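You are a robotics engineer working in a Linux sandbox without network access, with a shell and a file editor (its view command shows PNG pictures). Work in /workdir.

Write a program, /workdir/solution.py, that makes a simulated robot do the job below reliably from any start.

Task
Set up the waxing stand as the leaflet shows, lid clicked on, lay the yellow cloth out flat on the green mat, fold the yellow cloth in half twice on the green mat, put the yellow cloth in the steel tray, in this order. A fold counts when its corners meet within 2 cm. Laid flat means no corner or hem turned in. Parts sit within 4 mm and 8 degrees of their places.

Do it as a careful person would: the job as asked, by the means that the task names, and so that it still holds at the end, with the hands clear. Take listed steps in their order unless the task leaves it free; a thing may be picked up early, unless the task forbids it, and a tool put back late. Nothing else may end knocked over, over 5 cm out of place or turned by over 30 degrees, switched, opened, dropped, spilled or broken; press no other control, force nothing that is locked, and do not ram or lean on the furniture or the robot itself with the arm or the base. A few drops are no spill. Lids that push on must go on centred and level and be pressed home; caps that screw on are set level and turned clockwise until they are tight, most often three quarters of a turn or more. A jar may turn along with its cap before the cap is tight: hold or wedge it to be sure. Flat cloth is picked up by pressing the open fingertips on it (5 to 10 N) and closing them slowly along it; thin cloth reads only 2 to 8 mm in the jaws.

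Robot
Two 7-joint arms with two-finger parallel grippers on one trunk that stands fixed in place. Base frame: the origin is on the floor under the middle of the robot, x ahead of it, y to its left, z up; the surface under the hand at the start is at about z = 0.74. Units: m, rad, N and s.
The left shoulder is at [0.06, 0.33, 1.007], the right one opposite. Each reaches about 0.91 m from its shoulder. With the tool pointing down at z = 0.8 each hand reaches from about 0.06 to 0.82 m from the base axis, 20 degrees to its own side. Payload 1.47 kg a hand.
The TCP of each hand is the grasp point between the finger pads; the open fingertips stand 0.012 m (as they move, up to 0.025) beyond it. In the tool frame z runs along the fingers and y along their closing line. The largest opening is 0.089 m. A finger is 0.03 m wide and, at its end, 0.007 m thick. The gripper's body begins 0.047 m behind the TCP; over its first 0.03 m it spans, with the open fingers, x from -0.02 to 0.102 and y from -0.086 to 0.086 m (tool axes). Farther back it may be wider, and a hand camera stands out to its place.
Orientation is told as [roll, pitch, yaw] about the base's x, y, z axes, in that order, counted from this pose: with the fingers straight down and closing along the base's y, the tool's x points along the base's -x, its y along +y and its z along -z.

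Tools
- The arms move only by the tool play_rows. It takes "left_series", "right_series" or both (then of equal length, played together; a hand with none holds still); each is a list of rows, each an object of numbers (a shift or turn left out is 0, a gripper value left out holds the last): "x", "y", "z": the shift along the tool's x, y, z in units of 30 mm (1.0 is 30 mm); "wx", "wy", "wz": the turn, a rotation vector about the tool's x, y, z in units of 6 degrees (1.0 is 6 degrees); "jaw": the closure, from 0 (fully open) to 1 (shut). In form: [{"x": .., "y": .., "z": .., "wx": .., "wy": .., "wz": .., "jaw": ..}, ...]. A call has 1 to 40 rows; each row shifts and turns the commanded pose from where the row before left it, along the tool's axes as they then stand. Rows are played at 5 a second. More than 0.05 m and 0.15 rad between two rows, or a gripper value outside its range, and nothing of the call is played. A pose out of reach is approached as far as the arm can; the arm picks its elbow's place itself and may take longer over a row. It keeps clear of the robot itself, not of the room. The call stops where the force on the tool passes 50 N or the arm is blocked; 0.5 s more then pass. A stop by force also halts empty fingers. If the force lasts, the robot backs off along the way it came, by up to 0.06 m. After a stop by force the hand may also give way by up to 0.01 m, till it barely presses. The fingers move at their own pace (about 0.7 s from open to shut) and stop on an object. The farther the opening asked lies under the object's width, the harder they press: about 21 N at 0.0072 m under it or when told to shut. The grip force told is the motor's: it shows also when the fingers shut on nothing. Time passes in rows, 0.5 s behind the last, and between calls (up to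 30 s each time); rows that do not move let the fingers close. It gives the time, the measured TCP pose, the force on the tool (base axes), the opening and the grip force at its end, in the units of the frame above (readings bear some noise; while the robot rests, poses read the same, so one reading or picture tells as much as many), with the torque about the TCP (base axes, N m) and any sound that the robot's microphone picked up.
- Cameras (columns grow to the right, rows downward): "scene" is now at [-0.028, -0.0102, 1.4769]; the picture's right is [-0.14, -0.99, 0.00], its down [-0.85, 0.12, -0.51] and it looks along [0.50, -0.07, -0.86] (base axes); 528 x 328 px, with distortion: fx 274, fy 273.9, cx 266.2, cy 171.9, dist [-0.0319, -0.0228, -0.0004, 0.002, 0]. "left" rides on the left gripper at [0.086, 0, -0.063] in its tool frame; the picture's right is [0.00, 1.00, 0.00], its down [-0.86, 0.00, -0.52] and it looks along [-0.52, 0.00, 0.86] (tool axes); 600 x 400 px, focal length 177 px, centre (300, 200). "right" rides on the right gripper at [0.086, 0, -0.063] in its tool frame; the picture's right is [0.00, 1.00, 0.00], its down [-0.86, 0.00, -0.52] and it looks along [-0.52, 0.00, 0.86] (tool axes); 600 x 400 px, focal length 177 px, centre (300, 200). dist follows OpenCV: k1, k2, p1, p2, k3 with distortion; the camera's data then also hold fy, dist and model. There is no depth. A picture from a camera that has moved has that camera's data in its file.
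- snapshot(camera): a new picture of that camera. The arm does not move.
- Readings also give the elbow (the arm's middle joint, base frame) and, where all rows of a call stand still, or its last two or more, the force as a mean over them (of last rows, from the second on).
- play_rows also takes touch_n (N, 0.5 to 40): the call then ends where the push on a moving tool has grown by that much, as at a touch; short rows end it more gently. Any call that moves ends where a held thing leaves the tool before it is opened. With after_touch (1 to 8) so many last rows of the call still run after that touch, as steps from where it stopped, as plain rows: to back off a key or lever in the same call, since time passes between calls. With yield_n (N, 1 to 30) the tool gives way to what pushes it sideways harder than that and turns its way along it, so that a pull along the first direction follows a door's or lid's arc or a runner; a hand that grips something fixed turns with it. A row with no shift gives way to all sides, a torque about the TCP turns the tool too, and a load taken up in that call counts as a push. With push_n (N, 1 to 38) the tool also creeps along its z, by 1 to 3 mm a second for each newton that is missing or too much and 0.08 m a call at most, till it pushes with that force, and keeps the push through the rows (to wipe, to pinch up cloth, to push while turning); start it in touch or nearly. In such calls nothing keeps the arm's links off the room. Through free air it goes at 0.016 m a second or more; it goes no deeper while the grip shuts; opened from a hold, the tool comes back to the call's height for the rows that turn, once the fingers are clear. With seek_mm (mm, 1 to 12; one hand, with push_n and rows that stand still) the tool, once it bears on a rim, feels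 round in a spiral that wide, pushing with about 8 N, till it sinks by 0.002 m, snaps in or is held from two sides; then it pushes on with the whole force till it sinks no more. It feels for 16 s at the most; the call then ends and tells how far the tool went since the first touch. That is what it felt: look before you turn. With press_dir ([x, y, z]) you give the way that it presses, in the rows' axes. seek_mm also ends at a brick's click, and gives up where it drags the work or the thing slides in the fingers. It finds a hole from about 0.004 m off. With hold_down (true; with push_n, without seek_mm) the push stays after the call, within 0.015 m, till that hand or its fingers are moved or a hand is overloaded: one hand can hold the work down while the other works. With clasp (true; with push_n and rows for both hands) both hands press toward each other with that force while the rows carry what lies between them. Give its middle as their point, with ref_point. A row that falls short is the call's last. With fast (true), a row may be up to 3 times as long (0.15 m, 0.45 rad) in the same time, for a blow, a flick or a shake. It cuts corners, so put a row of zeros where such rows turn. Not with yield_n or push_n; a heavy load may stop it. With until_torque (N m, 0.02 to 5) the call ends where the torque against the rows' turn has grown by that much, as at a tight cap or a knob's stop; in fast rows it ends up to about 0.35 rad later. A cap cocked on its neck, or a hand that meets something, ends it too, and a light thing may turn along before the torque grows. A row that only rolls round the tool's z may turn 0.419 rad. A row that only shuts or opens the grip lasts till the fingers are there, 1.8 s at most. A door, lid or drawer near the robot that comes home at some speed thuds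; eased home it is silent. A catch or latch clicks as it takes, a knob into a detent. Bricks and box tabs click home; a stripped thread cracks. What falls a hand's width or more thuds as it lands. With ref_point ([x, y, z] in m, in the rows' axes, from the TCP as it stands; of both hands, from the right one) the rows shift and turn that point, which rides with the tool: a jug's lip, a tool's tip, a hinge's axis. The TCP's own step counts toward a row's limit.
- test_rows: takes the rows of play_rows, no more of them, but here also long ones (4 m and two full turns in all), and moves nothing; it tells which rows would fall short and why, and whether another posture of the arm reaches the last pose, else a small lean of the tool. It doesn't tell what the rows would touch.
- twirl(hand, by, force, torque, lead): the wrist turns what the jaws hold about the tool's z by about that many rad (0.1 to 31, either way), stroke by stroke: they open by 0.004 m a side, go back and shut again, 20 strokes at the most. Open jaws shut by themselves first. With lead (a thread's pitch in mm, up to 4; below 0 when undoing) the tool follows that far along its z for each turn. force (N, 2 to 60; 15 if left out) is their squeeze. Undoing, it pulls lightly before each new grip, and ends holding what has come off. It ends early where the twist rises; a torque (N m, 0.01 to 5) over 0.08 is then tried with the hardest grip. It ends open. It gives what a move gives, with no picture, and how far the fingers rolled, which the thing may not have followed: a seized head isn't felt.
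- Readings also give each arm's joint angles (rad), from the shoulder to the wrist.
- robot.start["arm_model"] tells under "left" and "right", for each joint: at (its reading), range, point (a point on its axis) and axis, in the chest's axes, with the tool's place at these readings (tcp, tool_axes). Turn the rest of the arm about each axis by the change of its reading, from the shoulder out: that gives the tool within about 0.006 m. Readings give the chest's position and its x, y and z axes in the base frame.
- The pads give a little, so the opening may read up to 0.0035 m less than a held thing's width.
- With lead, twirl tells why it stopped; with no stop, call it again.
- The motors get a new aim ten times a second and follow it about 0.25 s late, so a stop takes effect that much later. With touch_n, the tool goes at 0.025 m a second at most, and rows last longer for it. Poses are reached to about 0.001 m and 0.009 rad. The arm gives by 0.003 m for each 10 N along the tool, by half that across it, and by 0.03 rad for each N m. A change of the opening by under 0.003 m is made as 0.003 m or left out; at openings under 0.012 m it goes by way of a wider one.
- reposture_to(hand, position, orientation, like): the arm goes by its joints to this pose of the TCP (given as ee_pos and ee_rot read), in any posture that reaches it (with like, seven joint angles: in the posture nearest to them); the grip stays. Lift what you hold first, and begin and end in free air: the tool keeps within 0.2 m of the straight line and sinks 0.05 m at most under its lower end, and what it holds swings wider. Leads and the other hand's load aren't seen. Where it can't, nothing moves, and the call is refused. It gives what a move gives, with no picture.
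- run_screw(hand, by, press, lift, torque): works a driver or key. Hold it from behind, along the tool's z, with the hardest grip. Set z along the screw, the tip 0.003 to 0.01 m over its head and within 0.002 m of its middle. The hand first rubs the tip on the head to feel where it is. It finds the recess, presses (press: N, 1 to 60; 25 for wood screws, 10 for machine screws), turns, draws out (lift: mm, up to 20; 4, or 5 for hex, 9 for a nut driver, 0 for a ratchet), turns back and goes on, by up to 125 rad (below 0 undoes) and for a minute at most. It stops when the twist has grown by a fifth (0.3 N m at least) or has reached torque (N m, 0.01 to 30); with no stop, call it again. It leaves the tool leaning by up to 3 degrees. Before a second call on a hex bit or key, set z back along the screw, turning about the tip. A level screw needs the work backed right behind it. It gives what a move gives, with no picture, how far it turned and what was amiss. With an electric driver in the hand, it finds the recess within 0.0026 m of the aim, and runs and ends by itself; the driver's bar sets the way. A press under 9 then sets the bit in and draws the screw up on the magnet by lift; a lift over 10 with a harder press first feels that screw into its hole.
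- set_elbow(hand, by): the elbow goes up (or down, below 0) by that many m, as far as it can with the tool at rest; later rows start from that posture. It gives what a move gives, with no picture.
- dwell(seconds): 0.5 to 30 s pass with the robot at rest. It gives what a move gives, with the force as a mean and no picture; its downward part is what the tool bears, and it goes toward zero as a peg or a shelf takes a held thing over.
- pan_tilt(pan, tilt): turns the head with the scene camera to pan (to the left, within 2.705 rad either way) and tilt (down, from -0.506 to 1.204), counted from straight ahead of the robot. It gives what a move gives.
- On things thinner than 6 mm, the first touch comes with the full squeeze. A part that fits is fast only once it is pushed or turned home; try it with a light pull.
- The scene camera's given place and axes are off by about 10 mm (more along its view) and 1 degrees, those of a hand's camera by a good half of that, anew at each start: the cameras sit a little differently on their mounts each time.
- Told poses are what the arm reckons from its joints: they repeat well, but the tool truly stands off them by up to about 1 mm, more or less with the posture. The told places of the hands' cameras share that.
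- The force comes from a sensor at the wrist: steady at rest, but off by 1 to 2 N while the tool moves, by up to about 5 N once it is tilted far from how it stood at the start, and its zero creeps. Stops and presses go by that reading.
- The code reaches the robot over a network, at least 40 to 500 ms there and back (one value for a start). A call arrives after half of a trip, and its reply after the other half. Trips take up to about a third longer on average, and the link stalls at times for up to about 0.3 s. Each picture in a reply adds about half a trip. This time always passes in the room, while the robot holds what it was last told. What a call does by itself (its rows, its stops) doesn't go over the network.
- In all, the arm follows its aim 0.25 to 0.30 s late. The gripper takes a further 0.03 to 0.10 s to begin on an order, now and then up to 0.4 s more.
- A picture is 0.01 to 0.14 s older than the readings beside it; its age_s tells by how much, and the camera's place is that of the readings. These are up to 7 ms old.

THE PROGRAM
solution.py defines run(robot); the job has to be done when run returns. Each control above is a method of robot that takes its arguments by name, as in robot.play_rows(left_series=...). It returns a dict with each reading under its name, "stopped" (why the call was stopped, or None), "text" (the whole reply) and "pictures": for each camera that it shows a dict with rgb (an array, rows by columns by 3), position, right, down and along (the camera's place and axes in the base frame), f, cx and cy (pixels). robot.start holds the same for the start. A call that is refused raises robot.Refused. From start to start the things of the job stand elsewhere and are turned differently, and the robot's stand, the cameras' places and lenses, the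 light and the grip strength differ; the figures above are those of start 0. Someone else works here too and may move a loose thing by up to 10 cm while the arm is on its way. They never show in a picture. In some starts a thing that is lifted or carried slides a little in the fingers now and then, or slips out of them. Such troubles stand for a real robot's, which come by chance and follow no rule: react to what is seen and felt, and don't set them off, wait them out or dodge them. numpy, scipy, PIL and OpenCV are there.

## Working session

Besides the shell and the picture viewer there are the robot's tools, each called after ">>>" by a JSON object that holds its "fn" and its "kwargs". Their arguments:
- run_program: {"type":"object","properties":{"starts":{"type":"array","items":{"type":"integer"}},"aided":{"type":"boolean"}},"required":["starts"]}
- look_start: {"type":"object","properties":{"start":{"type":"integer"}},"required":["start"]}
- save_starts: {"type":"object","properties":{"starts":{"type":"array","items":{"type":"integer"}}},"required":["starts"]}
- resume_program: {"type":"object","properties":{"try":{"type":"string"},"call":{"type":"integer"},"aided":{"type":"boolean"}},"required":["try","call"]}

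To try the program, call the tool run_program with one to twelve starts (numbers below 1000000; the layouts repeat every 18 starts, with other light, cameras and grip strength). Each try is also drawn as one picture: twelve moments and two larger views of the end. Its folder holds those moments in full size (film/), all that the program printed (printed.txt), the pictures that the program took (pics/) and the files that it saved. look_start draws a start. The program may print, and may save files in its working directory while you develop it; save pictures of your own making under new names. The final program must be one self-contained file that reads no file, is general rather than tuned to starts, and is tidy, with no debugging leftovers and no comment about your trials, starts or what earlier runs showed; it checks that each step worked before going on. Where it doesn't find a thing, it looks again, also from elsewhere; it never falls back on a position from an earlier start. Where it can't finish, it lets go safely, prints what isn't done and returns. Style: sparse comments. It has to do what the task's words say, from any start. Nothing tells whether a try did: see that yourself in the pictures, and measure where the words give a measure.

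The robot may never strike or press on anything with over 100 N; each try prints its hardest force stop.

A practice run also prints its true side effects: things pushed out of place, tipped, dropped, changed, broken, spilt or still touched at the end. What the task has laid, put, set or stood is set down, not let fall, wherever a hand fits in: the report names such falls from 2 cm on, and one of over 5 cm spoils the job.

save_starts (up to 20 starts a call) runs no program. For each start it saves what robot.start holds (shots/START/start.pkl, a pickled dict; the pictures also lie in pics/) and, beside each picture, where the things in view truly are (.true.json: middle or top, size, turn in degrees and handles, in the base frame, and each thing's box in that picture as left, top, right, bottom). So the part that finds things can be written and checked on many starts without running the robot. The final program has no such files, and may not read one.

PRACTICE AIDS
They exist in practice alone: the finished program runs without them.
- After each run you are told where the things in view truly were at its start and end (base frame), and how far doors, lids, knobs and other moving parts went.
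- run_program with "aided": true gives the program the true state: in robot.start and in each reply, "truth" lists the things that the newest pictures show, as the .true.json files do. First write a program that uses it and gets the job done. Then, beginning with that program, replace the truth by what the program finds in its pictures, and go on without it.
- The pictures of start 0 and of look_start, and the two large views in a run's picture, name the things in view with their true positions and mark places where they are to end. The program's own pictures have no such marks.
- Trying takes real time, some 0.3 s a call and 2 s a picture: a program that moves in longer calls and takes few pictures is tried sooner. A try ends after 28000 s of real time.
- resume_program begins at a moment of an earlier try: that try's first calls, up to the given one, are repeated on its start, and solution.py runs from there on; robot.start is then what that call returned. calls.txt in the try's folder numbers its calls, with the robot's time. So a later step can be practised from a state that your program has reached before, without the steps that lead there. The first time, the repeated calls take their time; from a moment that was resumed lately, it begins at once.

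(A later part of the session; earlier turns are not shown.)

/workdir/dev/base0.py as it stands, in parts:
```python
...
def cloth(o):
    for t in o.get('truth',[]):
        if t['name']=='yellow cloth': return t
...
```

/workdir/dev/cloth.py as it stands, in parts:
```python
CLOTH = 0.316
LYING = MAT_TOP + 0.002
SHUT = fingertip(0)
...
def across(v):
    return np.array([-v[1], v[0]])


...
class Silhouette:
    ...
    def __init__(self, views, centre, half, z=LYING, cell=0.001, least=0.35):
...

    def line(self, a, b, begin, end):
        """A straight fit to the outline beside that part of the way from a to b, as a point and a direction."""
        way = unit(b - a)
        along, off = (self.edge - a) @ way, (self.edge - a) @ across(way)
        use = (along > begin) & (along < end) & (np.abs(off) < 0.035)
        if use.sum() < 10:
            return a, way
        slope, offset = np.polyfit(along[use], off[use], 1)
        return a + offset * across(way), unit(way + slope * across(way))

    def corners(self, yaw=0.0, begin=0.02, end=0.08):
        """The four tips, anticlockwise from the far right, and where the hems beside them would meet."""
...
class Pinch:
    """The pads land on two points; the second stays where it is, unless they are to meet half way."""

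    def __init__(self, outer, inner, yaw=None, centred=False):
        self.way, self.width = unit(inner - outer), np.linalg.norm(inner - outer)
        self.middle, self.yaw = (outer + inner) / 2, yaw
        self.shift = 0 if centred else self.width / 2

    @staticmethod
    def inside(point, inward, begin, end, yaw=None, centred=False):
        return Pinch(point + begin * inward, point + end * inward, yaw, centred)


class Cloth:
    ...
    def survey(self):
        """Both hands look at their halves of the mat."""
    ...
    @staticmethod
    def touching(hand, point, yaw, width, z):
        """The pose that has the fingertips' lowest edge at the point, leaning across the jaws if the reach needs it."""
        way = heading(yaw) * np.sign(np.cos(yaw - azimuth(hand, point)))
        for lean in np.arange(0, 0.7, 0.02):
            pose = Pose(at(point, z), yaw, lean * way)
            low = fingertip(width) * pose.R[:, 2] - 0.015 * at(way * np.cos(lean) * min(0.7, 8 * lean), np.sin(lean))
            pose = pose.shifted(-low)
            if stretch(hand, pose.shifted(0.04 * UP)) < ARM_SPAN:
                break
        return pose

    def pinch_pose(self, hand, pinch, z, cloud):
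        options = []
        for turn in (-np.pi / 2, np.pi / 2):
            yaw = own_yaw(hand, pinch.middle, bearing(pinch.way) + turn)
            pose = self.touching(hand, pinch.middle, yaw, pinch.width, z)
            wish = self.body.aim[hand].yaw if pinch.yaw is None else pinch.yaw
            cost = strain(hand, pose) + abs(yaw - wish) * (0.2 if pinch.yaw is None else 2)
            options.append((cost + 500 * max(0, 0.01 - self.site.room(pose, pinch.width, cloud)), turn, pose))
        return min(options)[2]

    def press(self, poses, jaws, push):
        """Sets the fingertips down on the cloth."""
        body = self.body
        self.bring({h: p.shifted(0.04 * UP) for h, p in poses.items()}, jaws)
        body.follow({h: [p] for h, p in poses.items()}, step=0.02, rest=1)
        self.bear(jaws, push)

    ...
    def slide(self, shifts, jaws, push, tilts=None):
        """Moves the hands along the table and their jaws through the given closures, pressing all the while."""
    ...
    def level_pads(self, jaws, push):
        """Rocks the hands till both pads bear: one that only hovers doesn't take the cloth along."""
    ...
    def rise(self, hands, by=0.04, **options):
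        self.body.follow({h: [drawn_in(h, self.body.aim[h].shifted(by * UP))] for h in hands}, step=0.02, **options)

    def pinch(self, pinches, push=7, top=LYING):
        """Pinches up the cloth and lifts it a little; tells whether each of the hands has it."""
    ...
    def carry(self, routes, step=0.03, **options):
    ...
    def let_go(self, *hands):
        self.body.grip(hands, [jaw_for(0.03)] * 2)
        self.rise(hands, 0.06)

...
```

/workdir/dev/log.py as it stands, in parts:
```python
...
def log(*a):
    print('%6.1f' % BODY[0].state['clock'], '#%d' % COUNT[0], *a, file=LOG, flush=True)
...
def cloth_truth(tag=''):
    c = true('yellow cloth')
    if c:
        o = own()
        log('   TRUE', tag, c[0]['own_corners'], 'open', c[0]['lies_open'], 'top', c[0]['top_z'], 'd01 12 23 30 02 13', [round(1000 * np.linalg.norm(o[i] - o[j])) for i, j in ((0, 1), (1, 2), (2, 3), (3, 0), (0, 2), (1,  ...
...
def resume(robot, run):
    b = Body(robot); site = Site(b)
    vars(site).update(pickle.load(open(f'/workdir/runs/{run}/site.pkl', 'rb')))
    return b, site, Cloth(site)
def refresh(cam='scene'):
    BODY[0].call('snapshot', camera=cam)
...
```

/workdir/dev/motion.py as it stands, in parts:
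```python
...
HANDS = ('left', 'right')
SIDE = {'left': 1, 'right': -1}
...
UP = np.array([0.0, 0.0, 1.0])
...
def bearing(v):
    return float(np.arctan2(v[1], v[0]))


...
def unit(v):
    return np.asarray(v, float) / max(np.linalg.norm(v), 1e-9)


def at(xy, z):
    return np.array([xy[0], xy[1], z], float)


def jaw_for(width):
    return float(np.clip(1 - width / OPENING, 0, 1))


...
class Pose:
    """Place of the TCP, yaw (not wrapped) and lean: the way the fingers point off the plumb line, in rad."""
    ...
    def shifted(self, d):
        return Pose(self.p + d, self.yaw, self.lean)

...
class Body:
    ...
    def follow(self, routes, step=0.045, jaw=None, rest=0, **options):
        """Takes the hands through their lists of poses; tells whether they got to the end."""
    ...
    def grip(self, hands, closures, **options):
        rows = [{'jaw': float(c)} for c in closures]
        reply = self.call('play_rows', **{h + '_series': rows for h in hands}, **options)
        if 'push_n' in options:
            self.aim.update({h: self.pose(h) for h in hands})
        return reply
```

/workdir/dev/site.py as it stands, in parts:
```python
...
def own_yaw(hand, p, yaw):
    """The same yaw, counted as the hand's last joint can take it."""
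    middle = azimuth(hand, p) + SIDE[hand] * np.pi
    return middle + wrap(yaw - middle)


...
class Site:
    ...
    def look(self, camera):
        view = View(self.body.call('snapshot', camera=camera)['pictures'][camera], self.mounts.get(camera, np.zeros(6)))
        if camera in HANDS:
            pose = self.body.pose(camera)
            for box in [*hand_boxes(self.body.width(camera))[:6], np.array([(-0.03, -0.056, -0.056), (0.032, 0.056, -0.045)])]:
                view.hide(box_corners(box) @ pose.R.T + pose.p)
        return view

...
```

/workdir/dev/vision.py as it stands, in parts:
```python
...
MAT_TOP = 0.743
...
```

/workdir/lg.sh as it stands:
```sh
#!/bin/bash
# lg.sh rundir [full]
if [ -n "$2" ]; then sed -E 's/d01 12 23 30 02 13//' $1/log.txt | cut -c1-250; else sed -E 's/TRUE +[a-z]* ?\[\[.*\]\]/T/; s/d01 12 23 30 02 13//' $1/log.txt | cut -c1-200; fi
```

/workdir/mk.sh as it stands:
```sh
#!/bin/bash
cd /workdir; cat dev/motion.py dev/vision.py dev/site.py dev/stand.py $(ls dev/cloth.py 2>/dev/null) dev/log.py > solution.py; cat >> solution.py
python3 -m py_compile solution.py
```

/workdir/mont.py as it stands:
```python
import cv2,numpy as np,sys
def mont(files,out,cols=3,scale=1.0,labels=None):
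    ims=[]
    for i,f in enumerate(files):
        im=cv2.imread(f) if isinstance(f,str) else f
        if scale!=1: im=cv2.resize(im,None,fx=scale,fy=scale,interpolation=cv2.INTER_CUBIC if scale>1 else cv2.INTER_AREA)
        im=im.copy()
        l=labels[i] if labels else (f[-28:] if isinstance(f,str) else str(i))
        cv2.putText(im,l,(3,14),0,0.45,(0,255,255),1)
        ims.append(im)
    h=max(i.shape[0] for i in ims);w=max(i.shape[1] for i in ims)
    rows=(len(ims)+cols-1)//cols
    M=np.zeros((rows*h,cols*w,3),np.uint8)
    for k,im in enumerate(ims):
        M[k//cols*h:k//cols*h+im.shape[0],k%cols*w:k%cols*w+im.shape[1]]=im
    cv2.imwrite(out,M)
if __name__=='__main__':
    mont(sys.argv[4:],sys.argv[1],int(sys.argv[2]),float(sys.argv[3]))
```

View /workdir/v/a.png

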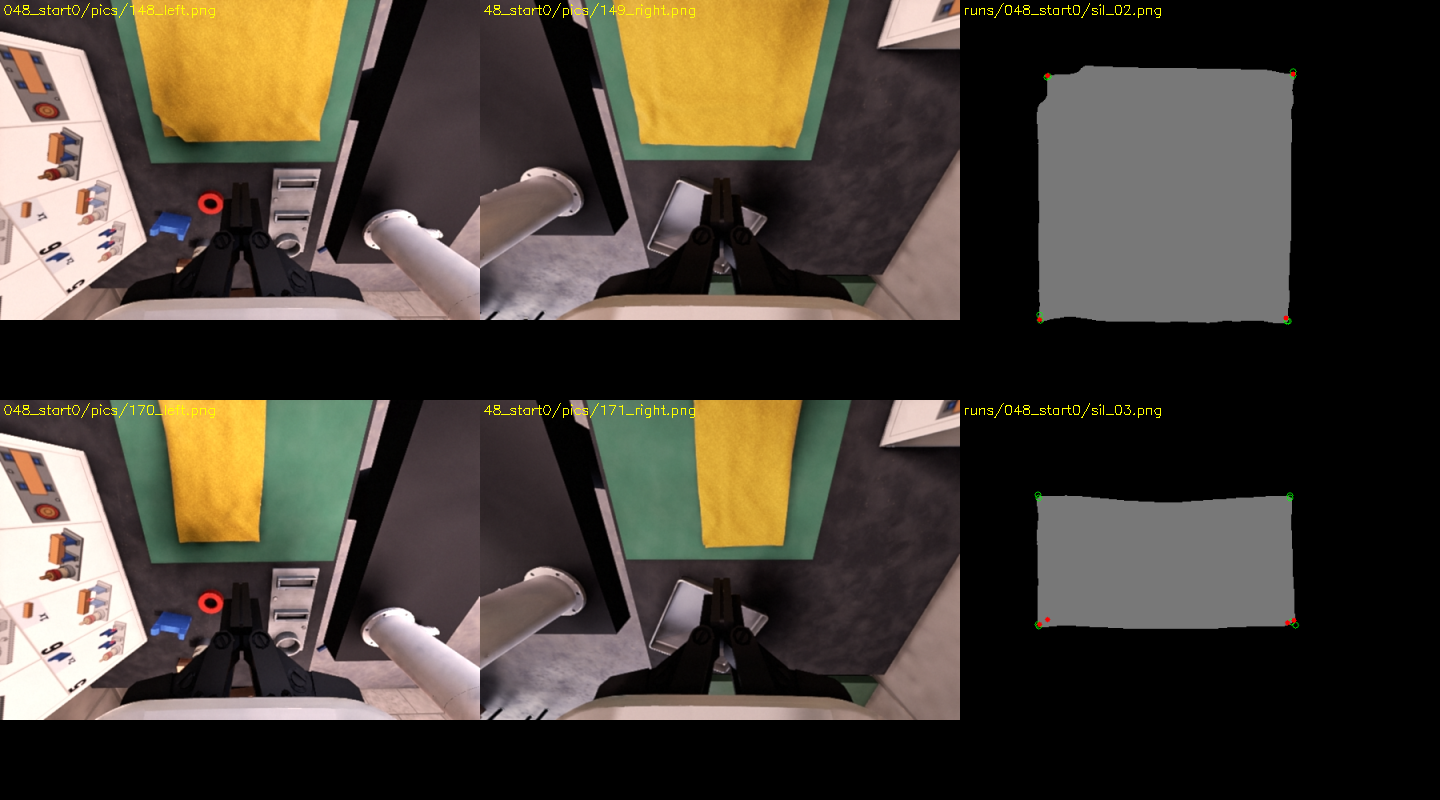

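```bash
cd /workdir; tail -3 runs/048_start0/calls.txt; python3 - <<'E'
s=open('dev/cloth.py').read()
s=s.replace("""    def __init__(self, outer, inner, yaw=None, centred=False):
        self.way, self.width = unit(inner - outer), np.linalg.norm(inner - outer)
        self.middle, self.yaw = (outer + inner) / 2, yaw""","""    def __init__(self, outer, inner, yaw=None, centred=False, lean=0.0):
        self.way, self.width = unit(inner - outer), np.linalg.norm(inner - outer)
        self.middle, self.yaw, self.lean = (outer + inner) / 2, yaw, lean""")
s=s.replace("""    def inside(point, inward, begin, end, yaw=None, centred=False):
        return Pinch(point + begin * inward, point + end * inward, yaw, centred)""","""    def inside(point, inward, begin, end, yaw=None, centred=False, lean=0.0):
        return Pinch(point + begin * inward, point + end * inward, yaw, centred, lean)""")
s=s.replace("def touching(hand, point, yaw, width, z):","def touching(hand, point, yaw, width, z, least=0.0):").replace("for lean in np.arange(0, 0.7, 0.02):\n            pose = Pose(at(point, z), yaw","for lean in np.arange(least, 0.7, 0.02):\n            pose = Pose(at(point, z), yaw")
s=s.replace("pose = self.touching(hand, pinch.middle, yaw, pinch.width, z)","pose = self.touching(hand, pinch.middle, yaw, pinch.width, z, pinch.lean)")
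s+='''
    def shift(self, poses, *shifts, **options):
        self.carry({h: [p.shifted(d) for d in shifts] for h, p in poses.items()}, **options)

    def fold_again(self, seen, drag=0.02, lean=0.3, inset=0.008):
        body, (near, far) = self.body, ('right', 'left')
        meets = seen.corners(begin=0.015, end=0.07)[1]
        hem, fold = (meets[2] + meets[3]) / 2, (meets[0] + meets[1]) / 2
        ahead = unit(fold - hem)
        hem, fold = seen.crossing(hem, -ahead), seen.crossing(fold, ahead)
        log('fold 2', hem, fold, meets.round(4).tolist())
        if drag:
            pose = self.touching(near, hem + 0.024 * ahead, own_yaw(near, hem, bearing(ahead)), 0.044, LYING + 0.005)
            self.press({near: pose}, {near: jaw_for(0.044)}, 5)
            self.level_pads({near: jaw_for(0.044)}, 5)
            self.slide({near: drag * ahead}, {near: [jaw_for(0.044)] * 5}, 5)
            self.rise([near]); self.site.look(near); cloth_truth('dragged')
        pinches = {near: Pinch.inside(hem + inset * ahead, across(ahead), -0.022, 0.022, 0, True, lean),
                   far: Pinch.inside(fold - 0.013 * ahead, across(ahead), -0.022, 0.022, SIDE[far] * np.pi, True)}
        if not self.pinch(pinches):
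            self.let_go(*HANDS)
            return False
        poses = {h: body.aim[h] for h in HANDS}
        base, left = body.aim[far].p[2], at(across(ahead), 0)
        top, end = MAT_TOP + SHUT + CLOTH / 2 + 0.012 - base, -0.1
        self.shift(poses, top * UP, step=0.02)
        self.shift(poses, top * UP + (end + 0.19) * left, step=0.02, rest=3); cloth_truth('hang'); refresh(); refresh(near); refresh(far)
        self.shift(poses, (top - 0.035) * UP + (end + 0.16) * left, (0.776 - base) * UP + end * left, step=0.02); cloth_truth('down')
        body.grip(HANDS, [jaw_for(0.022)])
        body.follow({h: [body.aim[h].shifted(-0.04 * left + z * UP) for z in (0, 0.05)] for h in HANDS}, step=0.012)
        return True
'''
s=s.replace('''    def line(self, a, b,''','''    def crossing(self, point, way):
        """Where the outline is met from the point, going that way."""
        beside = self.edge[np.abs((self.edge - point) @ across(way)) < 0.02]
        reach = (beside - point) @ way
        return point + way * np.median(reach[reach > reach.max() - 0.03])

    def line(self, a, b,''')
open('dev/cloth.py','w').write(s)
E
cat > dev/run_x.py <<'E'
@guarded
def run(robot):
    b,site,c=resume(robot,'038_start0')
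    seen=c.survey()
    assert c.fold_again(seen)
    seen=c.survey()
E
./mk.sh < dev/run_x.py
```

```text
135 261.3 s play_rows
136 261.4 s snapshot
137 261.6 s snapshot
```

>>> {"fn": "resume_program", "kwargs": {"try": "runs/048_start0", "call": 137, "aided": true}}

```text
start 0: the program ran to its end; ended at 326 s after 33 calls; force stops 0; side effects: none; picture: runs/049_start0/film.png
truly, at the start (base frame, m): wax pot middle [0.537, 0.386, 0.769], turned -16.0 degrees; felt dauber middle [0.383, 0.382, 0.777], turned -5.0 degrees; billet rest middle [0.43, 0.245, 0.767], turned 23.0 degrees; billet rest middle [0.6, 0.287, 0.767], turned -104.0 degrees; sample billet middle [0.55, 0.465, 0.752], turned 175.0 degrees; pot lid middle [0.51, 0.237, 0.748], turned -161.0 degrees; yellow cloth middle [0.429, -0.445, 0.763], its own corners [[0.423, -0.402, 0.745], [0.339, -0.497, 0.774], [0.42, -0.467, 0.774], [0.565, -0.412, 0.741]], 28% lying open; green mat top [0.435, -0.055, 0.743], turned -90.0 degrees; wax tray top [0.403, -0.431, 0.744], turned -117.0 degrees; steel tray middle [0.403, -0.431, 0.752], turned -117.0 degrees; leaflet middle [0.789, 0.153, 0.873], turned -90.0 degrees
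truly, at the end (base frame, m): wax pot middle [0.537, 0.386, 0.769], turned -16.0 degrees; felt dauber middle [0.383, 0.382, 0.777], turned -5.0 degrees; billet rest middle [0.43, 0.245, 0.767], turned 23.0 degrees; billet rest middle [0.6, 0.287, 0.767], turned -104.0 degrees; sample billet middle [0.55, 0.465, 0.752], turned 175.0 degrees; pot lid middle [0.51, 0.237, 0.748], turned -161.0 degrees; yellow cloth middle [0.482, -0.1, 0.746], its own corners [[0.406, -0.033, 0.755], [0.422, -0.009, 0.744], [0.4, -0.034, 0.749], [0.402, -0.038, 0.744]], 27% lying open; green mat top [0.435, -0.055, 0.743], turned -90.0 degrees; wax tray top [0.403, -0.431, 0.744], turned -117.0 degrees; steel tray middle [0.403, -0.431, 0.752], turned -117.0 degrees; leaflet middle [0.789, 0.153, 0.873], turned -90.0 degrees
```

```bash
cd /workdir; ./lg.sh runs/049_start0 1| tail -n +3; rm v/a.png; python3 mont.py v/a.png 3 0.8 $(ls runs/049_start0/pics/*.png | tail -6)
```

```text
 263.4 #3 fold 2 [ 0.398  -0.0653] [ 0.555  -0.0622] [[0.5643, -0.2197], [0.5645, 0.0957], [0.4022, 0.0954], [0.4016, -0.2259]]
 271.7 #6   imbalance [-0.19] [np.float64(4.9)]
 274.9 #9    TRUE dragged [[0.405, 0.089, 0.758], [0.409, 0.088, 0.744], [0.408, -0.225, 0.744], [0.409, -0.21, 0.752]] open 0.5 top 0.761  [15, 313, 17, 299, 314, 298]
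 287.4 #14   imbalance [ 0.34 -0.63] [np.float64(8.5), np.float64(7.4)]
 288.9 #15   imbalance [-0.4   0.13] [np.float64(7.2), np.float64(7.1)]
 290.4 #16   imbalance [-0.05  0.29] [np.float64(5.2), np.float64(7.2)]
 291.8 #17   imbalance [0.05 0.11] [np.float64(7.9), np.float64(7.1)]
 299.7 #18 pinched [(array([ 0.4122, -0.0653,  0.772 ]), array([0.31, 0.01]), 0.0057), (array([ 0.5426, -0.0656,  0.7693]), array([0.01, 0.01]), 0.0076)]
 301.5 #19 lifted [0.0021, 0.0017]
 301.5 #19    TRUE  [[0.406, 0.077, 0.755], [0.409, 0.085, 0.744], [0.397, -0.198, 0.744], [0.402, -0.187, 0.753]] open 0.45 top 0.771  [14, 283, 15, 264, 275, 272]
 306.2 #21    TRUE hang [[0.399, 0.041, 0.779], [0.421, 0.04, 0.751], [0.403, 0.025, 0.774], [0.407, 0.012, 0.782]] open 0.08 top 0.933  [36, 33, 16, 30, 17, 44]
 312.0 #27    TRUE down [[0.4, -0.031, 0.755], [0.417, -0.007, 0.744], [0.399, -0.034, 0.748], [0.402, -0.038, 0.744]] open 0.25 top 0.775  [31, 33, 6, 13, 8, 34]
 325.3 #33 survey 0.281 True
 325.3 #33    TRUE  [[0.406, -0.033, 0.755], [0.422, -0.009, 0.744], [0.4, -0.034, 0.749], [0.402, -0.038, 0.744]] open 0.27 top 0.761  [31, 34, 7, 13, 9, 35]
```

View /workdir/v/a.png

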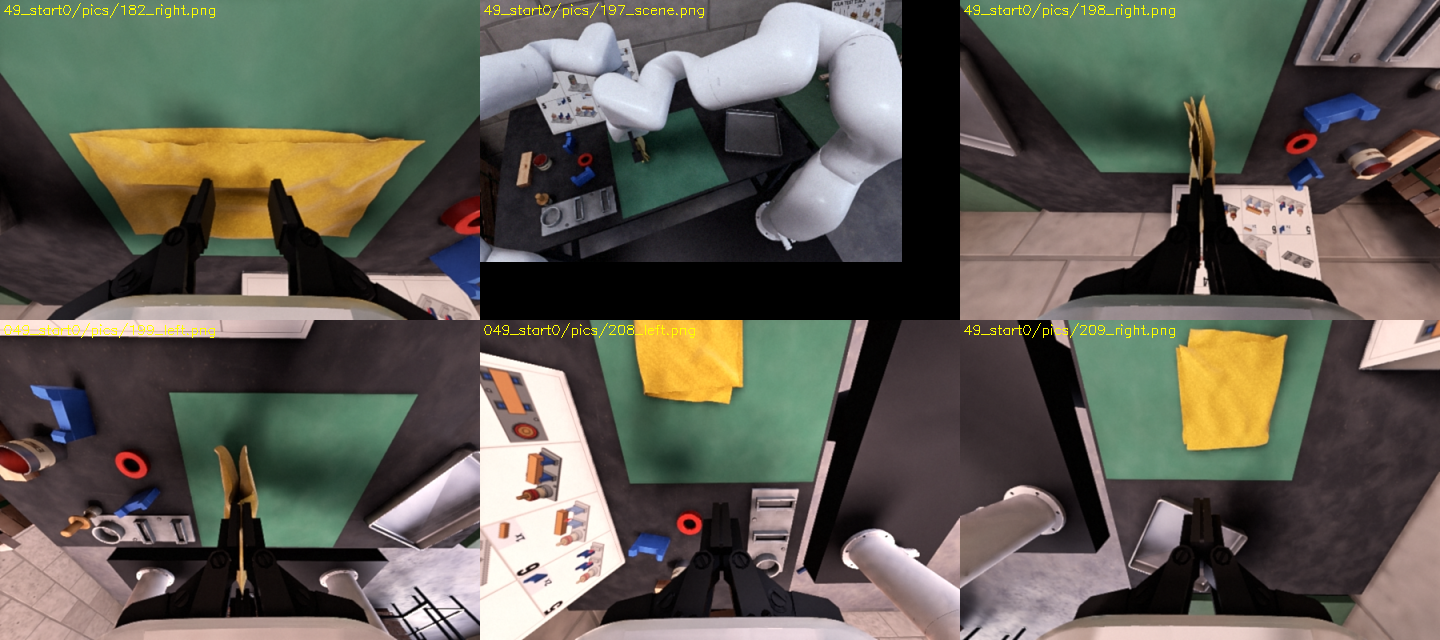

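```bash
cd /workdir; ls; cat mk.sh; wc -l dev/*.py; cat dev/motion.py
```

```text
__pycache__
crop.py
dev
last.sh
lg.sh
mk.sh
mont.py
pics
pr.sh
runs
shots
solution.py
start0
sv.sh
v
#!/bin/bash
cd /workdir; cat dev/motion.py dev/vision.py dev/site.py dev/stand.py $(ls dev/cloth.py 2>/dev/null) dev/log.py > solution.py; cat >> solution.py
python3 -m py_compile solution.py
   77 dev/base0.py
   21 dev/cal29.py
    6 dev/cam.py
  452 dev/cloth.py
  121 dev/dbg.py
   13 dev/lay.py
   65 dev/log.py
  224 dev/motion.py
   16 dev/off.py
   23 dev/run_spread.py
    7 dev/run_stand.py
    6 dev/run_var.py
    6 dev/run_x.py
  180 dev/site.py
  314 dev/stand.py
   17 dev/sum.py
   38 dev/t_cal.py
   21 dev/t_over.py
   22 dev/t_parts.py
   17 dev/t_tray.py
  232 dev/vision.py
 1878 total
import copy

import numpy as np
import cv2
from scipy import ndimage
from scipy.optimize import least_squares
from scipy.spatial.transform import Rotation

HANDS = ('left', 'right')
SIDE = {'left': 1, 'right': -1}
SHOULDER = {h: np.array([0.06, 0.33 * s, 1.007]) for h, s in SIDE.items()}
FINGERS_DOWN = np.diag([-1.0, 1.0, -1.0])
OPENING = 0.089
ARM_SPAN = 0.63
UP = np.array([0.0, 0.0, 1.0])


class Trouble(Exception):
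    pass


def rotvec(v):
    return Rotation.from_rotvec(v).as_matrix()


def heading(a):
    return np.array([np.cos(a), np.sin(a)])


def bearing(v):
    return float(np.arctan2(v[1], v[0]))


def wrap(a, period=2 * np.pi):
    return (a + period / 2) % period - period / 2


def unit(v):
    return np.asarray(v, float) / max(np.linalg.norm(v), 1e-9)


def at(xy, z):
    return np.array([xy[0], xy[1], z], float)


def jaw_for(width):
    return float(np.clip(1 - width / OPENING, 0, 1))


def fingertip(width):
    """How far the fingertips stand beyond the TCP."""
    return 0.012 + 0.013 * np.sqrt(max(0.0, 1 - (width / OPENING) ** 2))


def hand_boxes(width):
    """The gripper as boxes in the tool frame, each by two opposite corners; the first six are in its camera's view."""
    pad, tip = width / 2, fingertip(width)
    half = np.array([[(-0.015, pad, tip - 0.04), (0.015, pad + 0.008, tip)],
                     [(-0.016, pad, tip - 0.065), (0.016, pad + 0.021, tip - 0.038)],
                     [(-0.02, pad * 0.8, -0.06), (0.02, 0.052 + 0.4 * width, tip - 0.056)]])
    rest = [[(-0.04, -0.056, -0.3), (0.04, 0.056, -0.045)], [(0.03, -0.025, -0.1), (0.115, 0.025, -0.052)],
            [(-0.06, -0.03, -0.12), (0, 0.03, -0.075)]]
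    return np.sort(np.concatenate([half, half * [1, -1, 1], rest]), axis=1)


def box_corners(box):
    return np.array(np.meshgrid(*box.T)).reshape(3, -1).T


def hand_points(pose, width):
    """Points along the edges of the gripper's boxes."""
    points = []
    for box in hand_boxes(width):
        corners = box_corners(box)
        for i, j in zip(*np.nonzero(np.triu((corners[:, None] != corners).sum(-1) == 1))):
            points += list(np.linspace(corners[i], corners[j], 2 + int(np.linalg.norm(corners[i] - corners[j]) / 0.03)))
    return np.unique(points, axis=0) @ pose.R.T + pose.p


def clearance(pose, width, points):
    """The least distance of the gripper from a cloud of points."""
    local = ((points - pose.p) @ pose.R)[:, None]
    boxes = hand_boxes(width)
    outside = np.maximum(boxes[:, 0] - local, local - boxes[:, 1])
    return float(np.min(np.linalg.norm(np.maximum(outside, 0), axis=-1) + np.minimum(outside.max(-1), 0)))


class Pose:
    """Place of the TCP, yaw (not wrapped) and lean: the way the fingers point off the plumb line, in rad."""

    def __init__(self, p, yaw, lean=(0.0, 0.0)):
        self.p, self.yaw, self.lean = np.array(p, float), float(yaw), np.array(lean, float)

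    @property
    def R(self):
        return rotvec([self.lean[1], -self.lean[0], 0]) @ rotvec([0, 0, self.yaw]) @ FINGERS_DOWN

    @staticmethod
    def of(p, R, near):
        z = R[:, 2]
        lean = unit(z[:2]) * np.arccos(np.clip(-z[2], -1, 1))
        flat = rotvec([-lean[1], lean[0], 0]) @ R @ FINGERS_DOWN
        return Pose(p, near + wrap(bearing(flat[:2, 0]) - near), lean)

    def shifted(self, d):
        return Pose(self.p + d, self.yaw, self.lean)

    def raised(self, z):
        return Pose(at(self.p, z), self.yaw, self.lean)

    def toward(self, other, t):
        return Pose(self.p + t * (other.p - self.p), self.yaw + t * (other.yaw - self.yaw),
                    self.lean + t * (other.lean - self.lean))


def azimuth(hand, p):
    return bearing(np.asarray(p)[:2] - SHOULDER[hand][:2])


def stretch(hand, pose):
    """Distance from shoulder to wrist that the pose takes."""
    z = pose.R[:, 2]
    a = pose.p - 0.247 * z - SHOULDER[hand]
    along = a @ z
    return float(np.hypot(along, np.linalg.norm(a - along * z) - 0.076))


def wrist_room(hand, p, yaw):
    """How far the last joint stays from its ends, in rad."""
    return np.pi - 0.09 - abs(SIDE[hand] * (yaw - azimuth(hand, p)) - np.pi)


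def reaching(hand, p, yaw, way=None, most=0.9):
    """The pose at p that leans no more than the reach needs."""
    way = heading(azimuth(hand, p)) if way is None else way
    for lean in np.arange(0, most + 0.01, 0.02):
        pose = Pose(p, yaw, lean * way)
        if stretch(hand, pose) <= ARM_SPAN:
            break
    return pose


class Body:
    """Moves the arms and keeps the newest readings."""

    def __init__(self, robot):
        self.robot = robot
        self.state = dict(robot.start)
        self.aim = {h: self.pose(h) for h in HANDS}
        self.snaps = 0

    def call(self, name, **args):
        reply = getattr(self.robot, name)(**args)
        self.state.update({k: v for k, v in reply.items() if k != 'pictures'})
        self.snaps += any(line.startswith('heard') and ('snap' in line or 'click' in line)
                          for line in reply['text'].splitlines())
        return reply

    def pose(self, hand):
        p = np.array(self.state[hand + '_ee_pos'])
        R = Rotation.from_euler('xyz', self.state[hand + '_ee_rot']).as_matrix() @ FINGERS_DOWN
        near = azimuth(hand, p) + SIDE[hand] * (self.state[hand + '_joint angles'][6] + np.pi)
        return Pose.of(p, R, near)

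    def width(self, hand):
        return self.state[hand + '_gripper_width']

    def force(self, hand):
        return np.array(self.state[hand + '_force'])

    @staticmethod
    def rows_through(poses):
        rows = []
        for a, b in zip(poses, poses[1:]):
            shift = a.R.T @ (b.p - a.p) / 0.03
            turn = Rotation.from_matrix(a.R.T @ b.R).as_rotvec() / np.radians(6)
            rows.append(dict(zip(('x', 'y', 'z', 'wx', 'wy', 'wz'), map(float, (*shift, *turn)))))
        return rows

    def steps(self, routes, step):
        tracks = {h: [self.aim[h]] for h in routes}
        for leg in zip(*routes.values()):
            legs = {h: (tracks[h][-1], b) for h, b in zip(routes, leg)}
            n = max(max(np.linalg.norm(b.p - a.p) / step,
                        np.hypot(b.yaw - a.yaw, np.linalg.norm(b.lean - a.lean)) / 0.135)
                    for a, b in legs.values())
            n = max(1, int(np.ceil(n - 1e-6)))
            for h, (a, b) in legs.items():
                tracks[h] += [a.toward(b, (i + 1) / n) for i in range(n)]
        return tracks

    def follow(self, routes, step=0.045, jaw=None, rest=0, **options):
        """Takes the hands through their lists of poses; tells whether they got to the end."""
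        tracks = self.steps(routes, step)
        for track in tracks.values():
            track += [track[-1]] * rest
        count = len(next(iter(tracks.values()))) - 1
        for i in range(0, count, 40):
            series = {}
            for h, track in tracks.items():
                rows = series[h + '_series'] = self.rows_through(track[i:i + 41])
                closure = jaw.get(h) if isinstance(jaw, dict) else jaw
                if closure is not None:
                    rows[0]['jaw'] = float(closure)
            reply = self.call('play_rows', **series, **options)
            arrived = not reply['stopped']
            for h, track in tracks.items():
                goal, now = track[min(i + 40, count)], self.pose(h)
                near = np.linalg.norm(now.p - goal.p) < 0.004 and np.linalg.norm(now.R - goal.R) < 0.06
                self.aim[h] = goal if near and not reply['stopped'] else now
                arrived = arrived and near
            if not arrived:
                return False
        return True

    def go(self, hand, *poses, **options):
        return self.follow({hand: poses}, **options)

    def grip(self, hands, closures, **options):
        rows = [{'jaw': float(c)} for c in closures]
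        reply = self.call('play_rows', **{h + '_series': rows for h in hands}, **options)
        if 'push_n' in options:
            self.aim.update({h: self.pose(h) for h in hands})
        return reply
```

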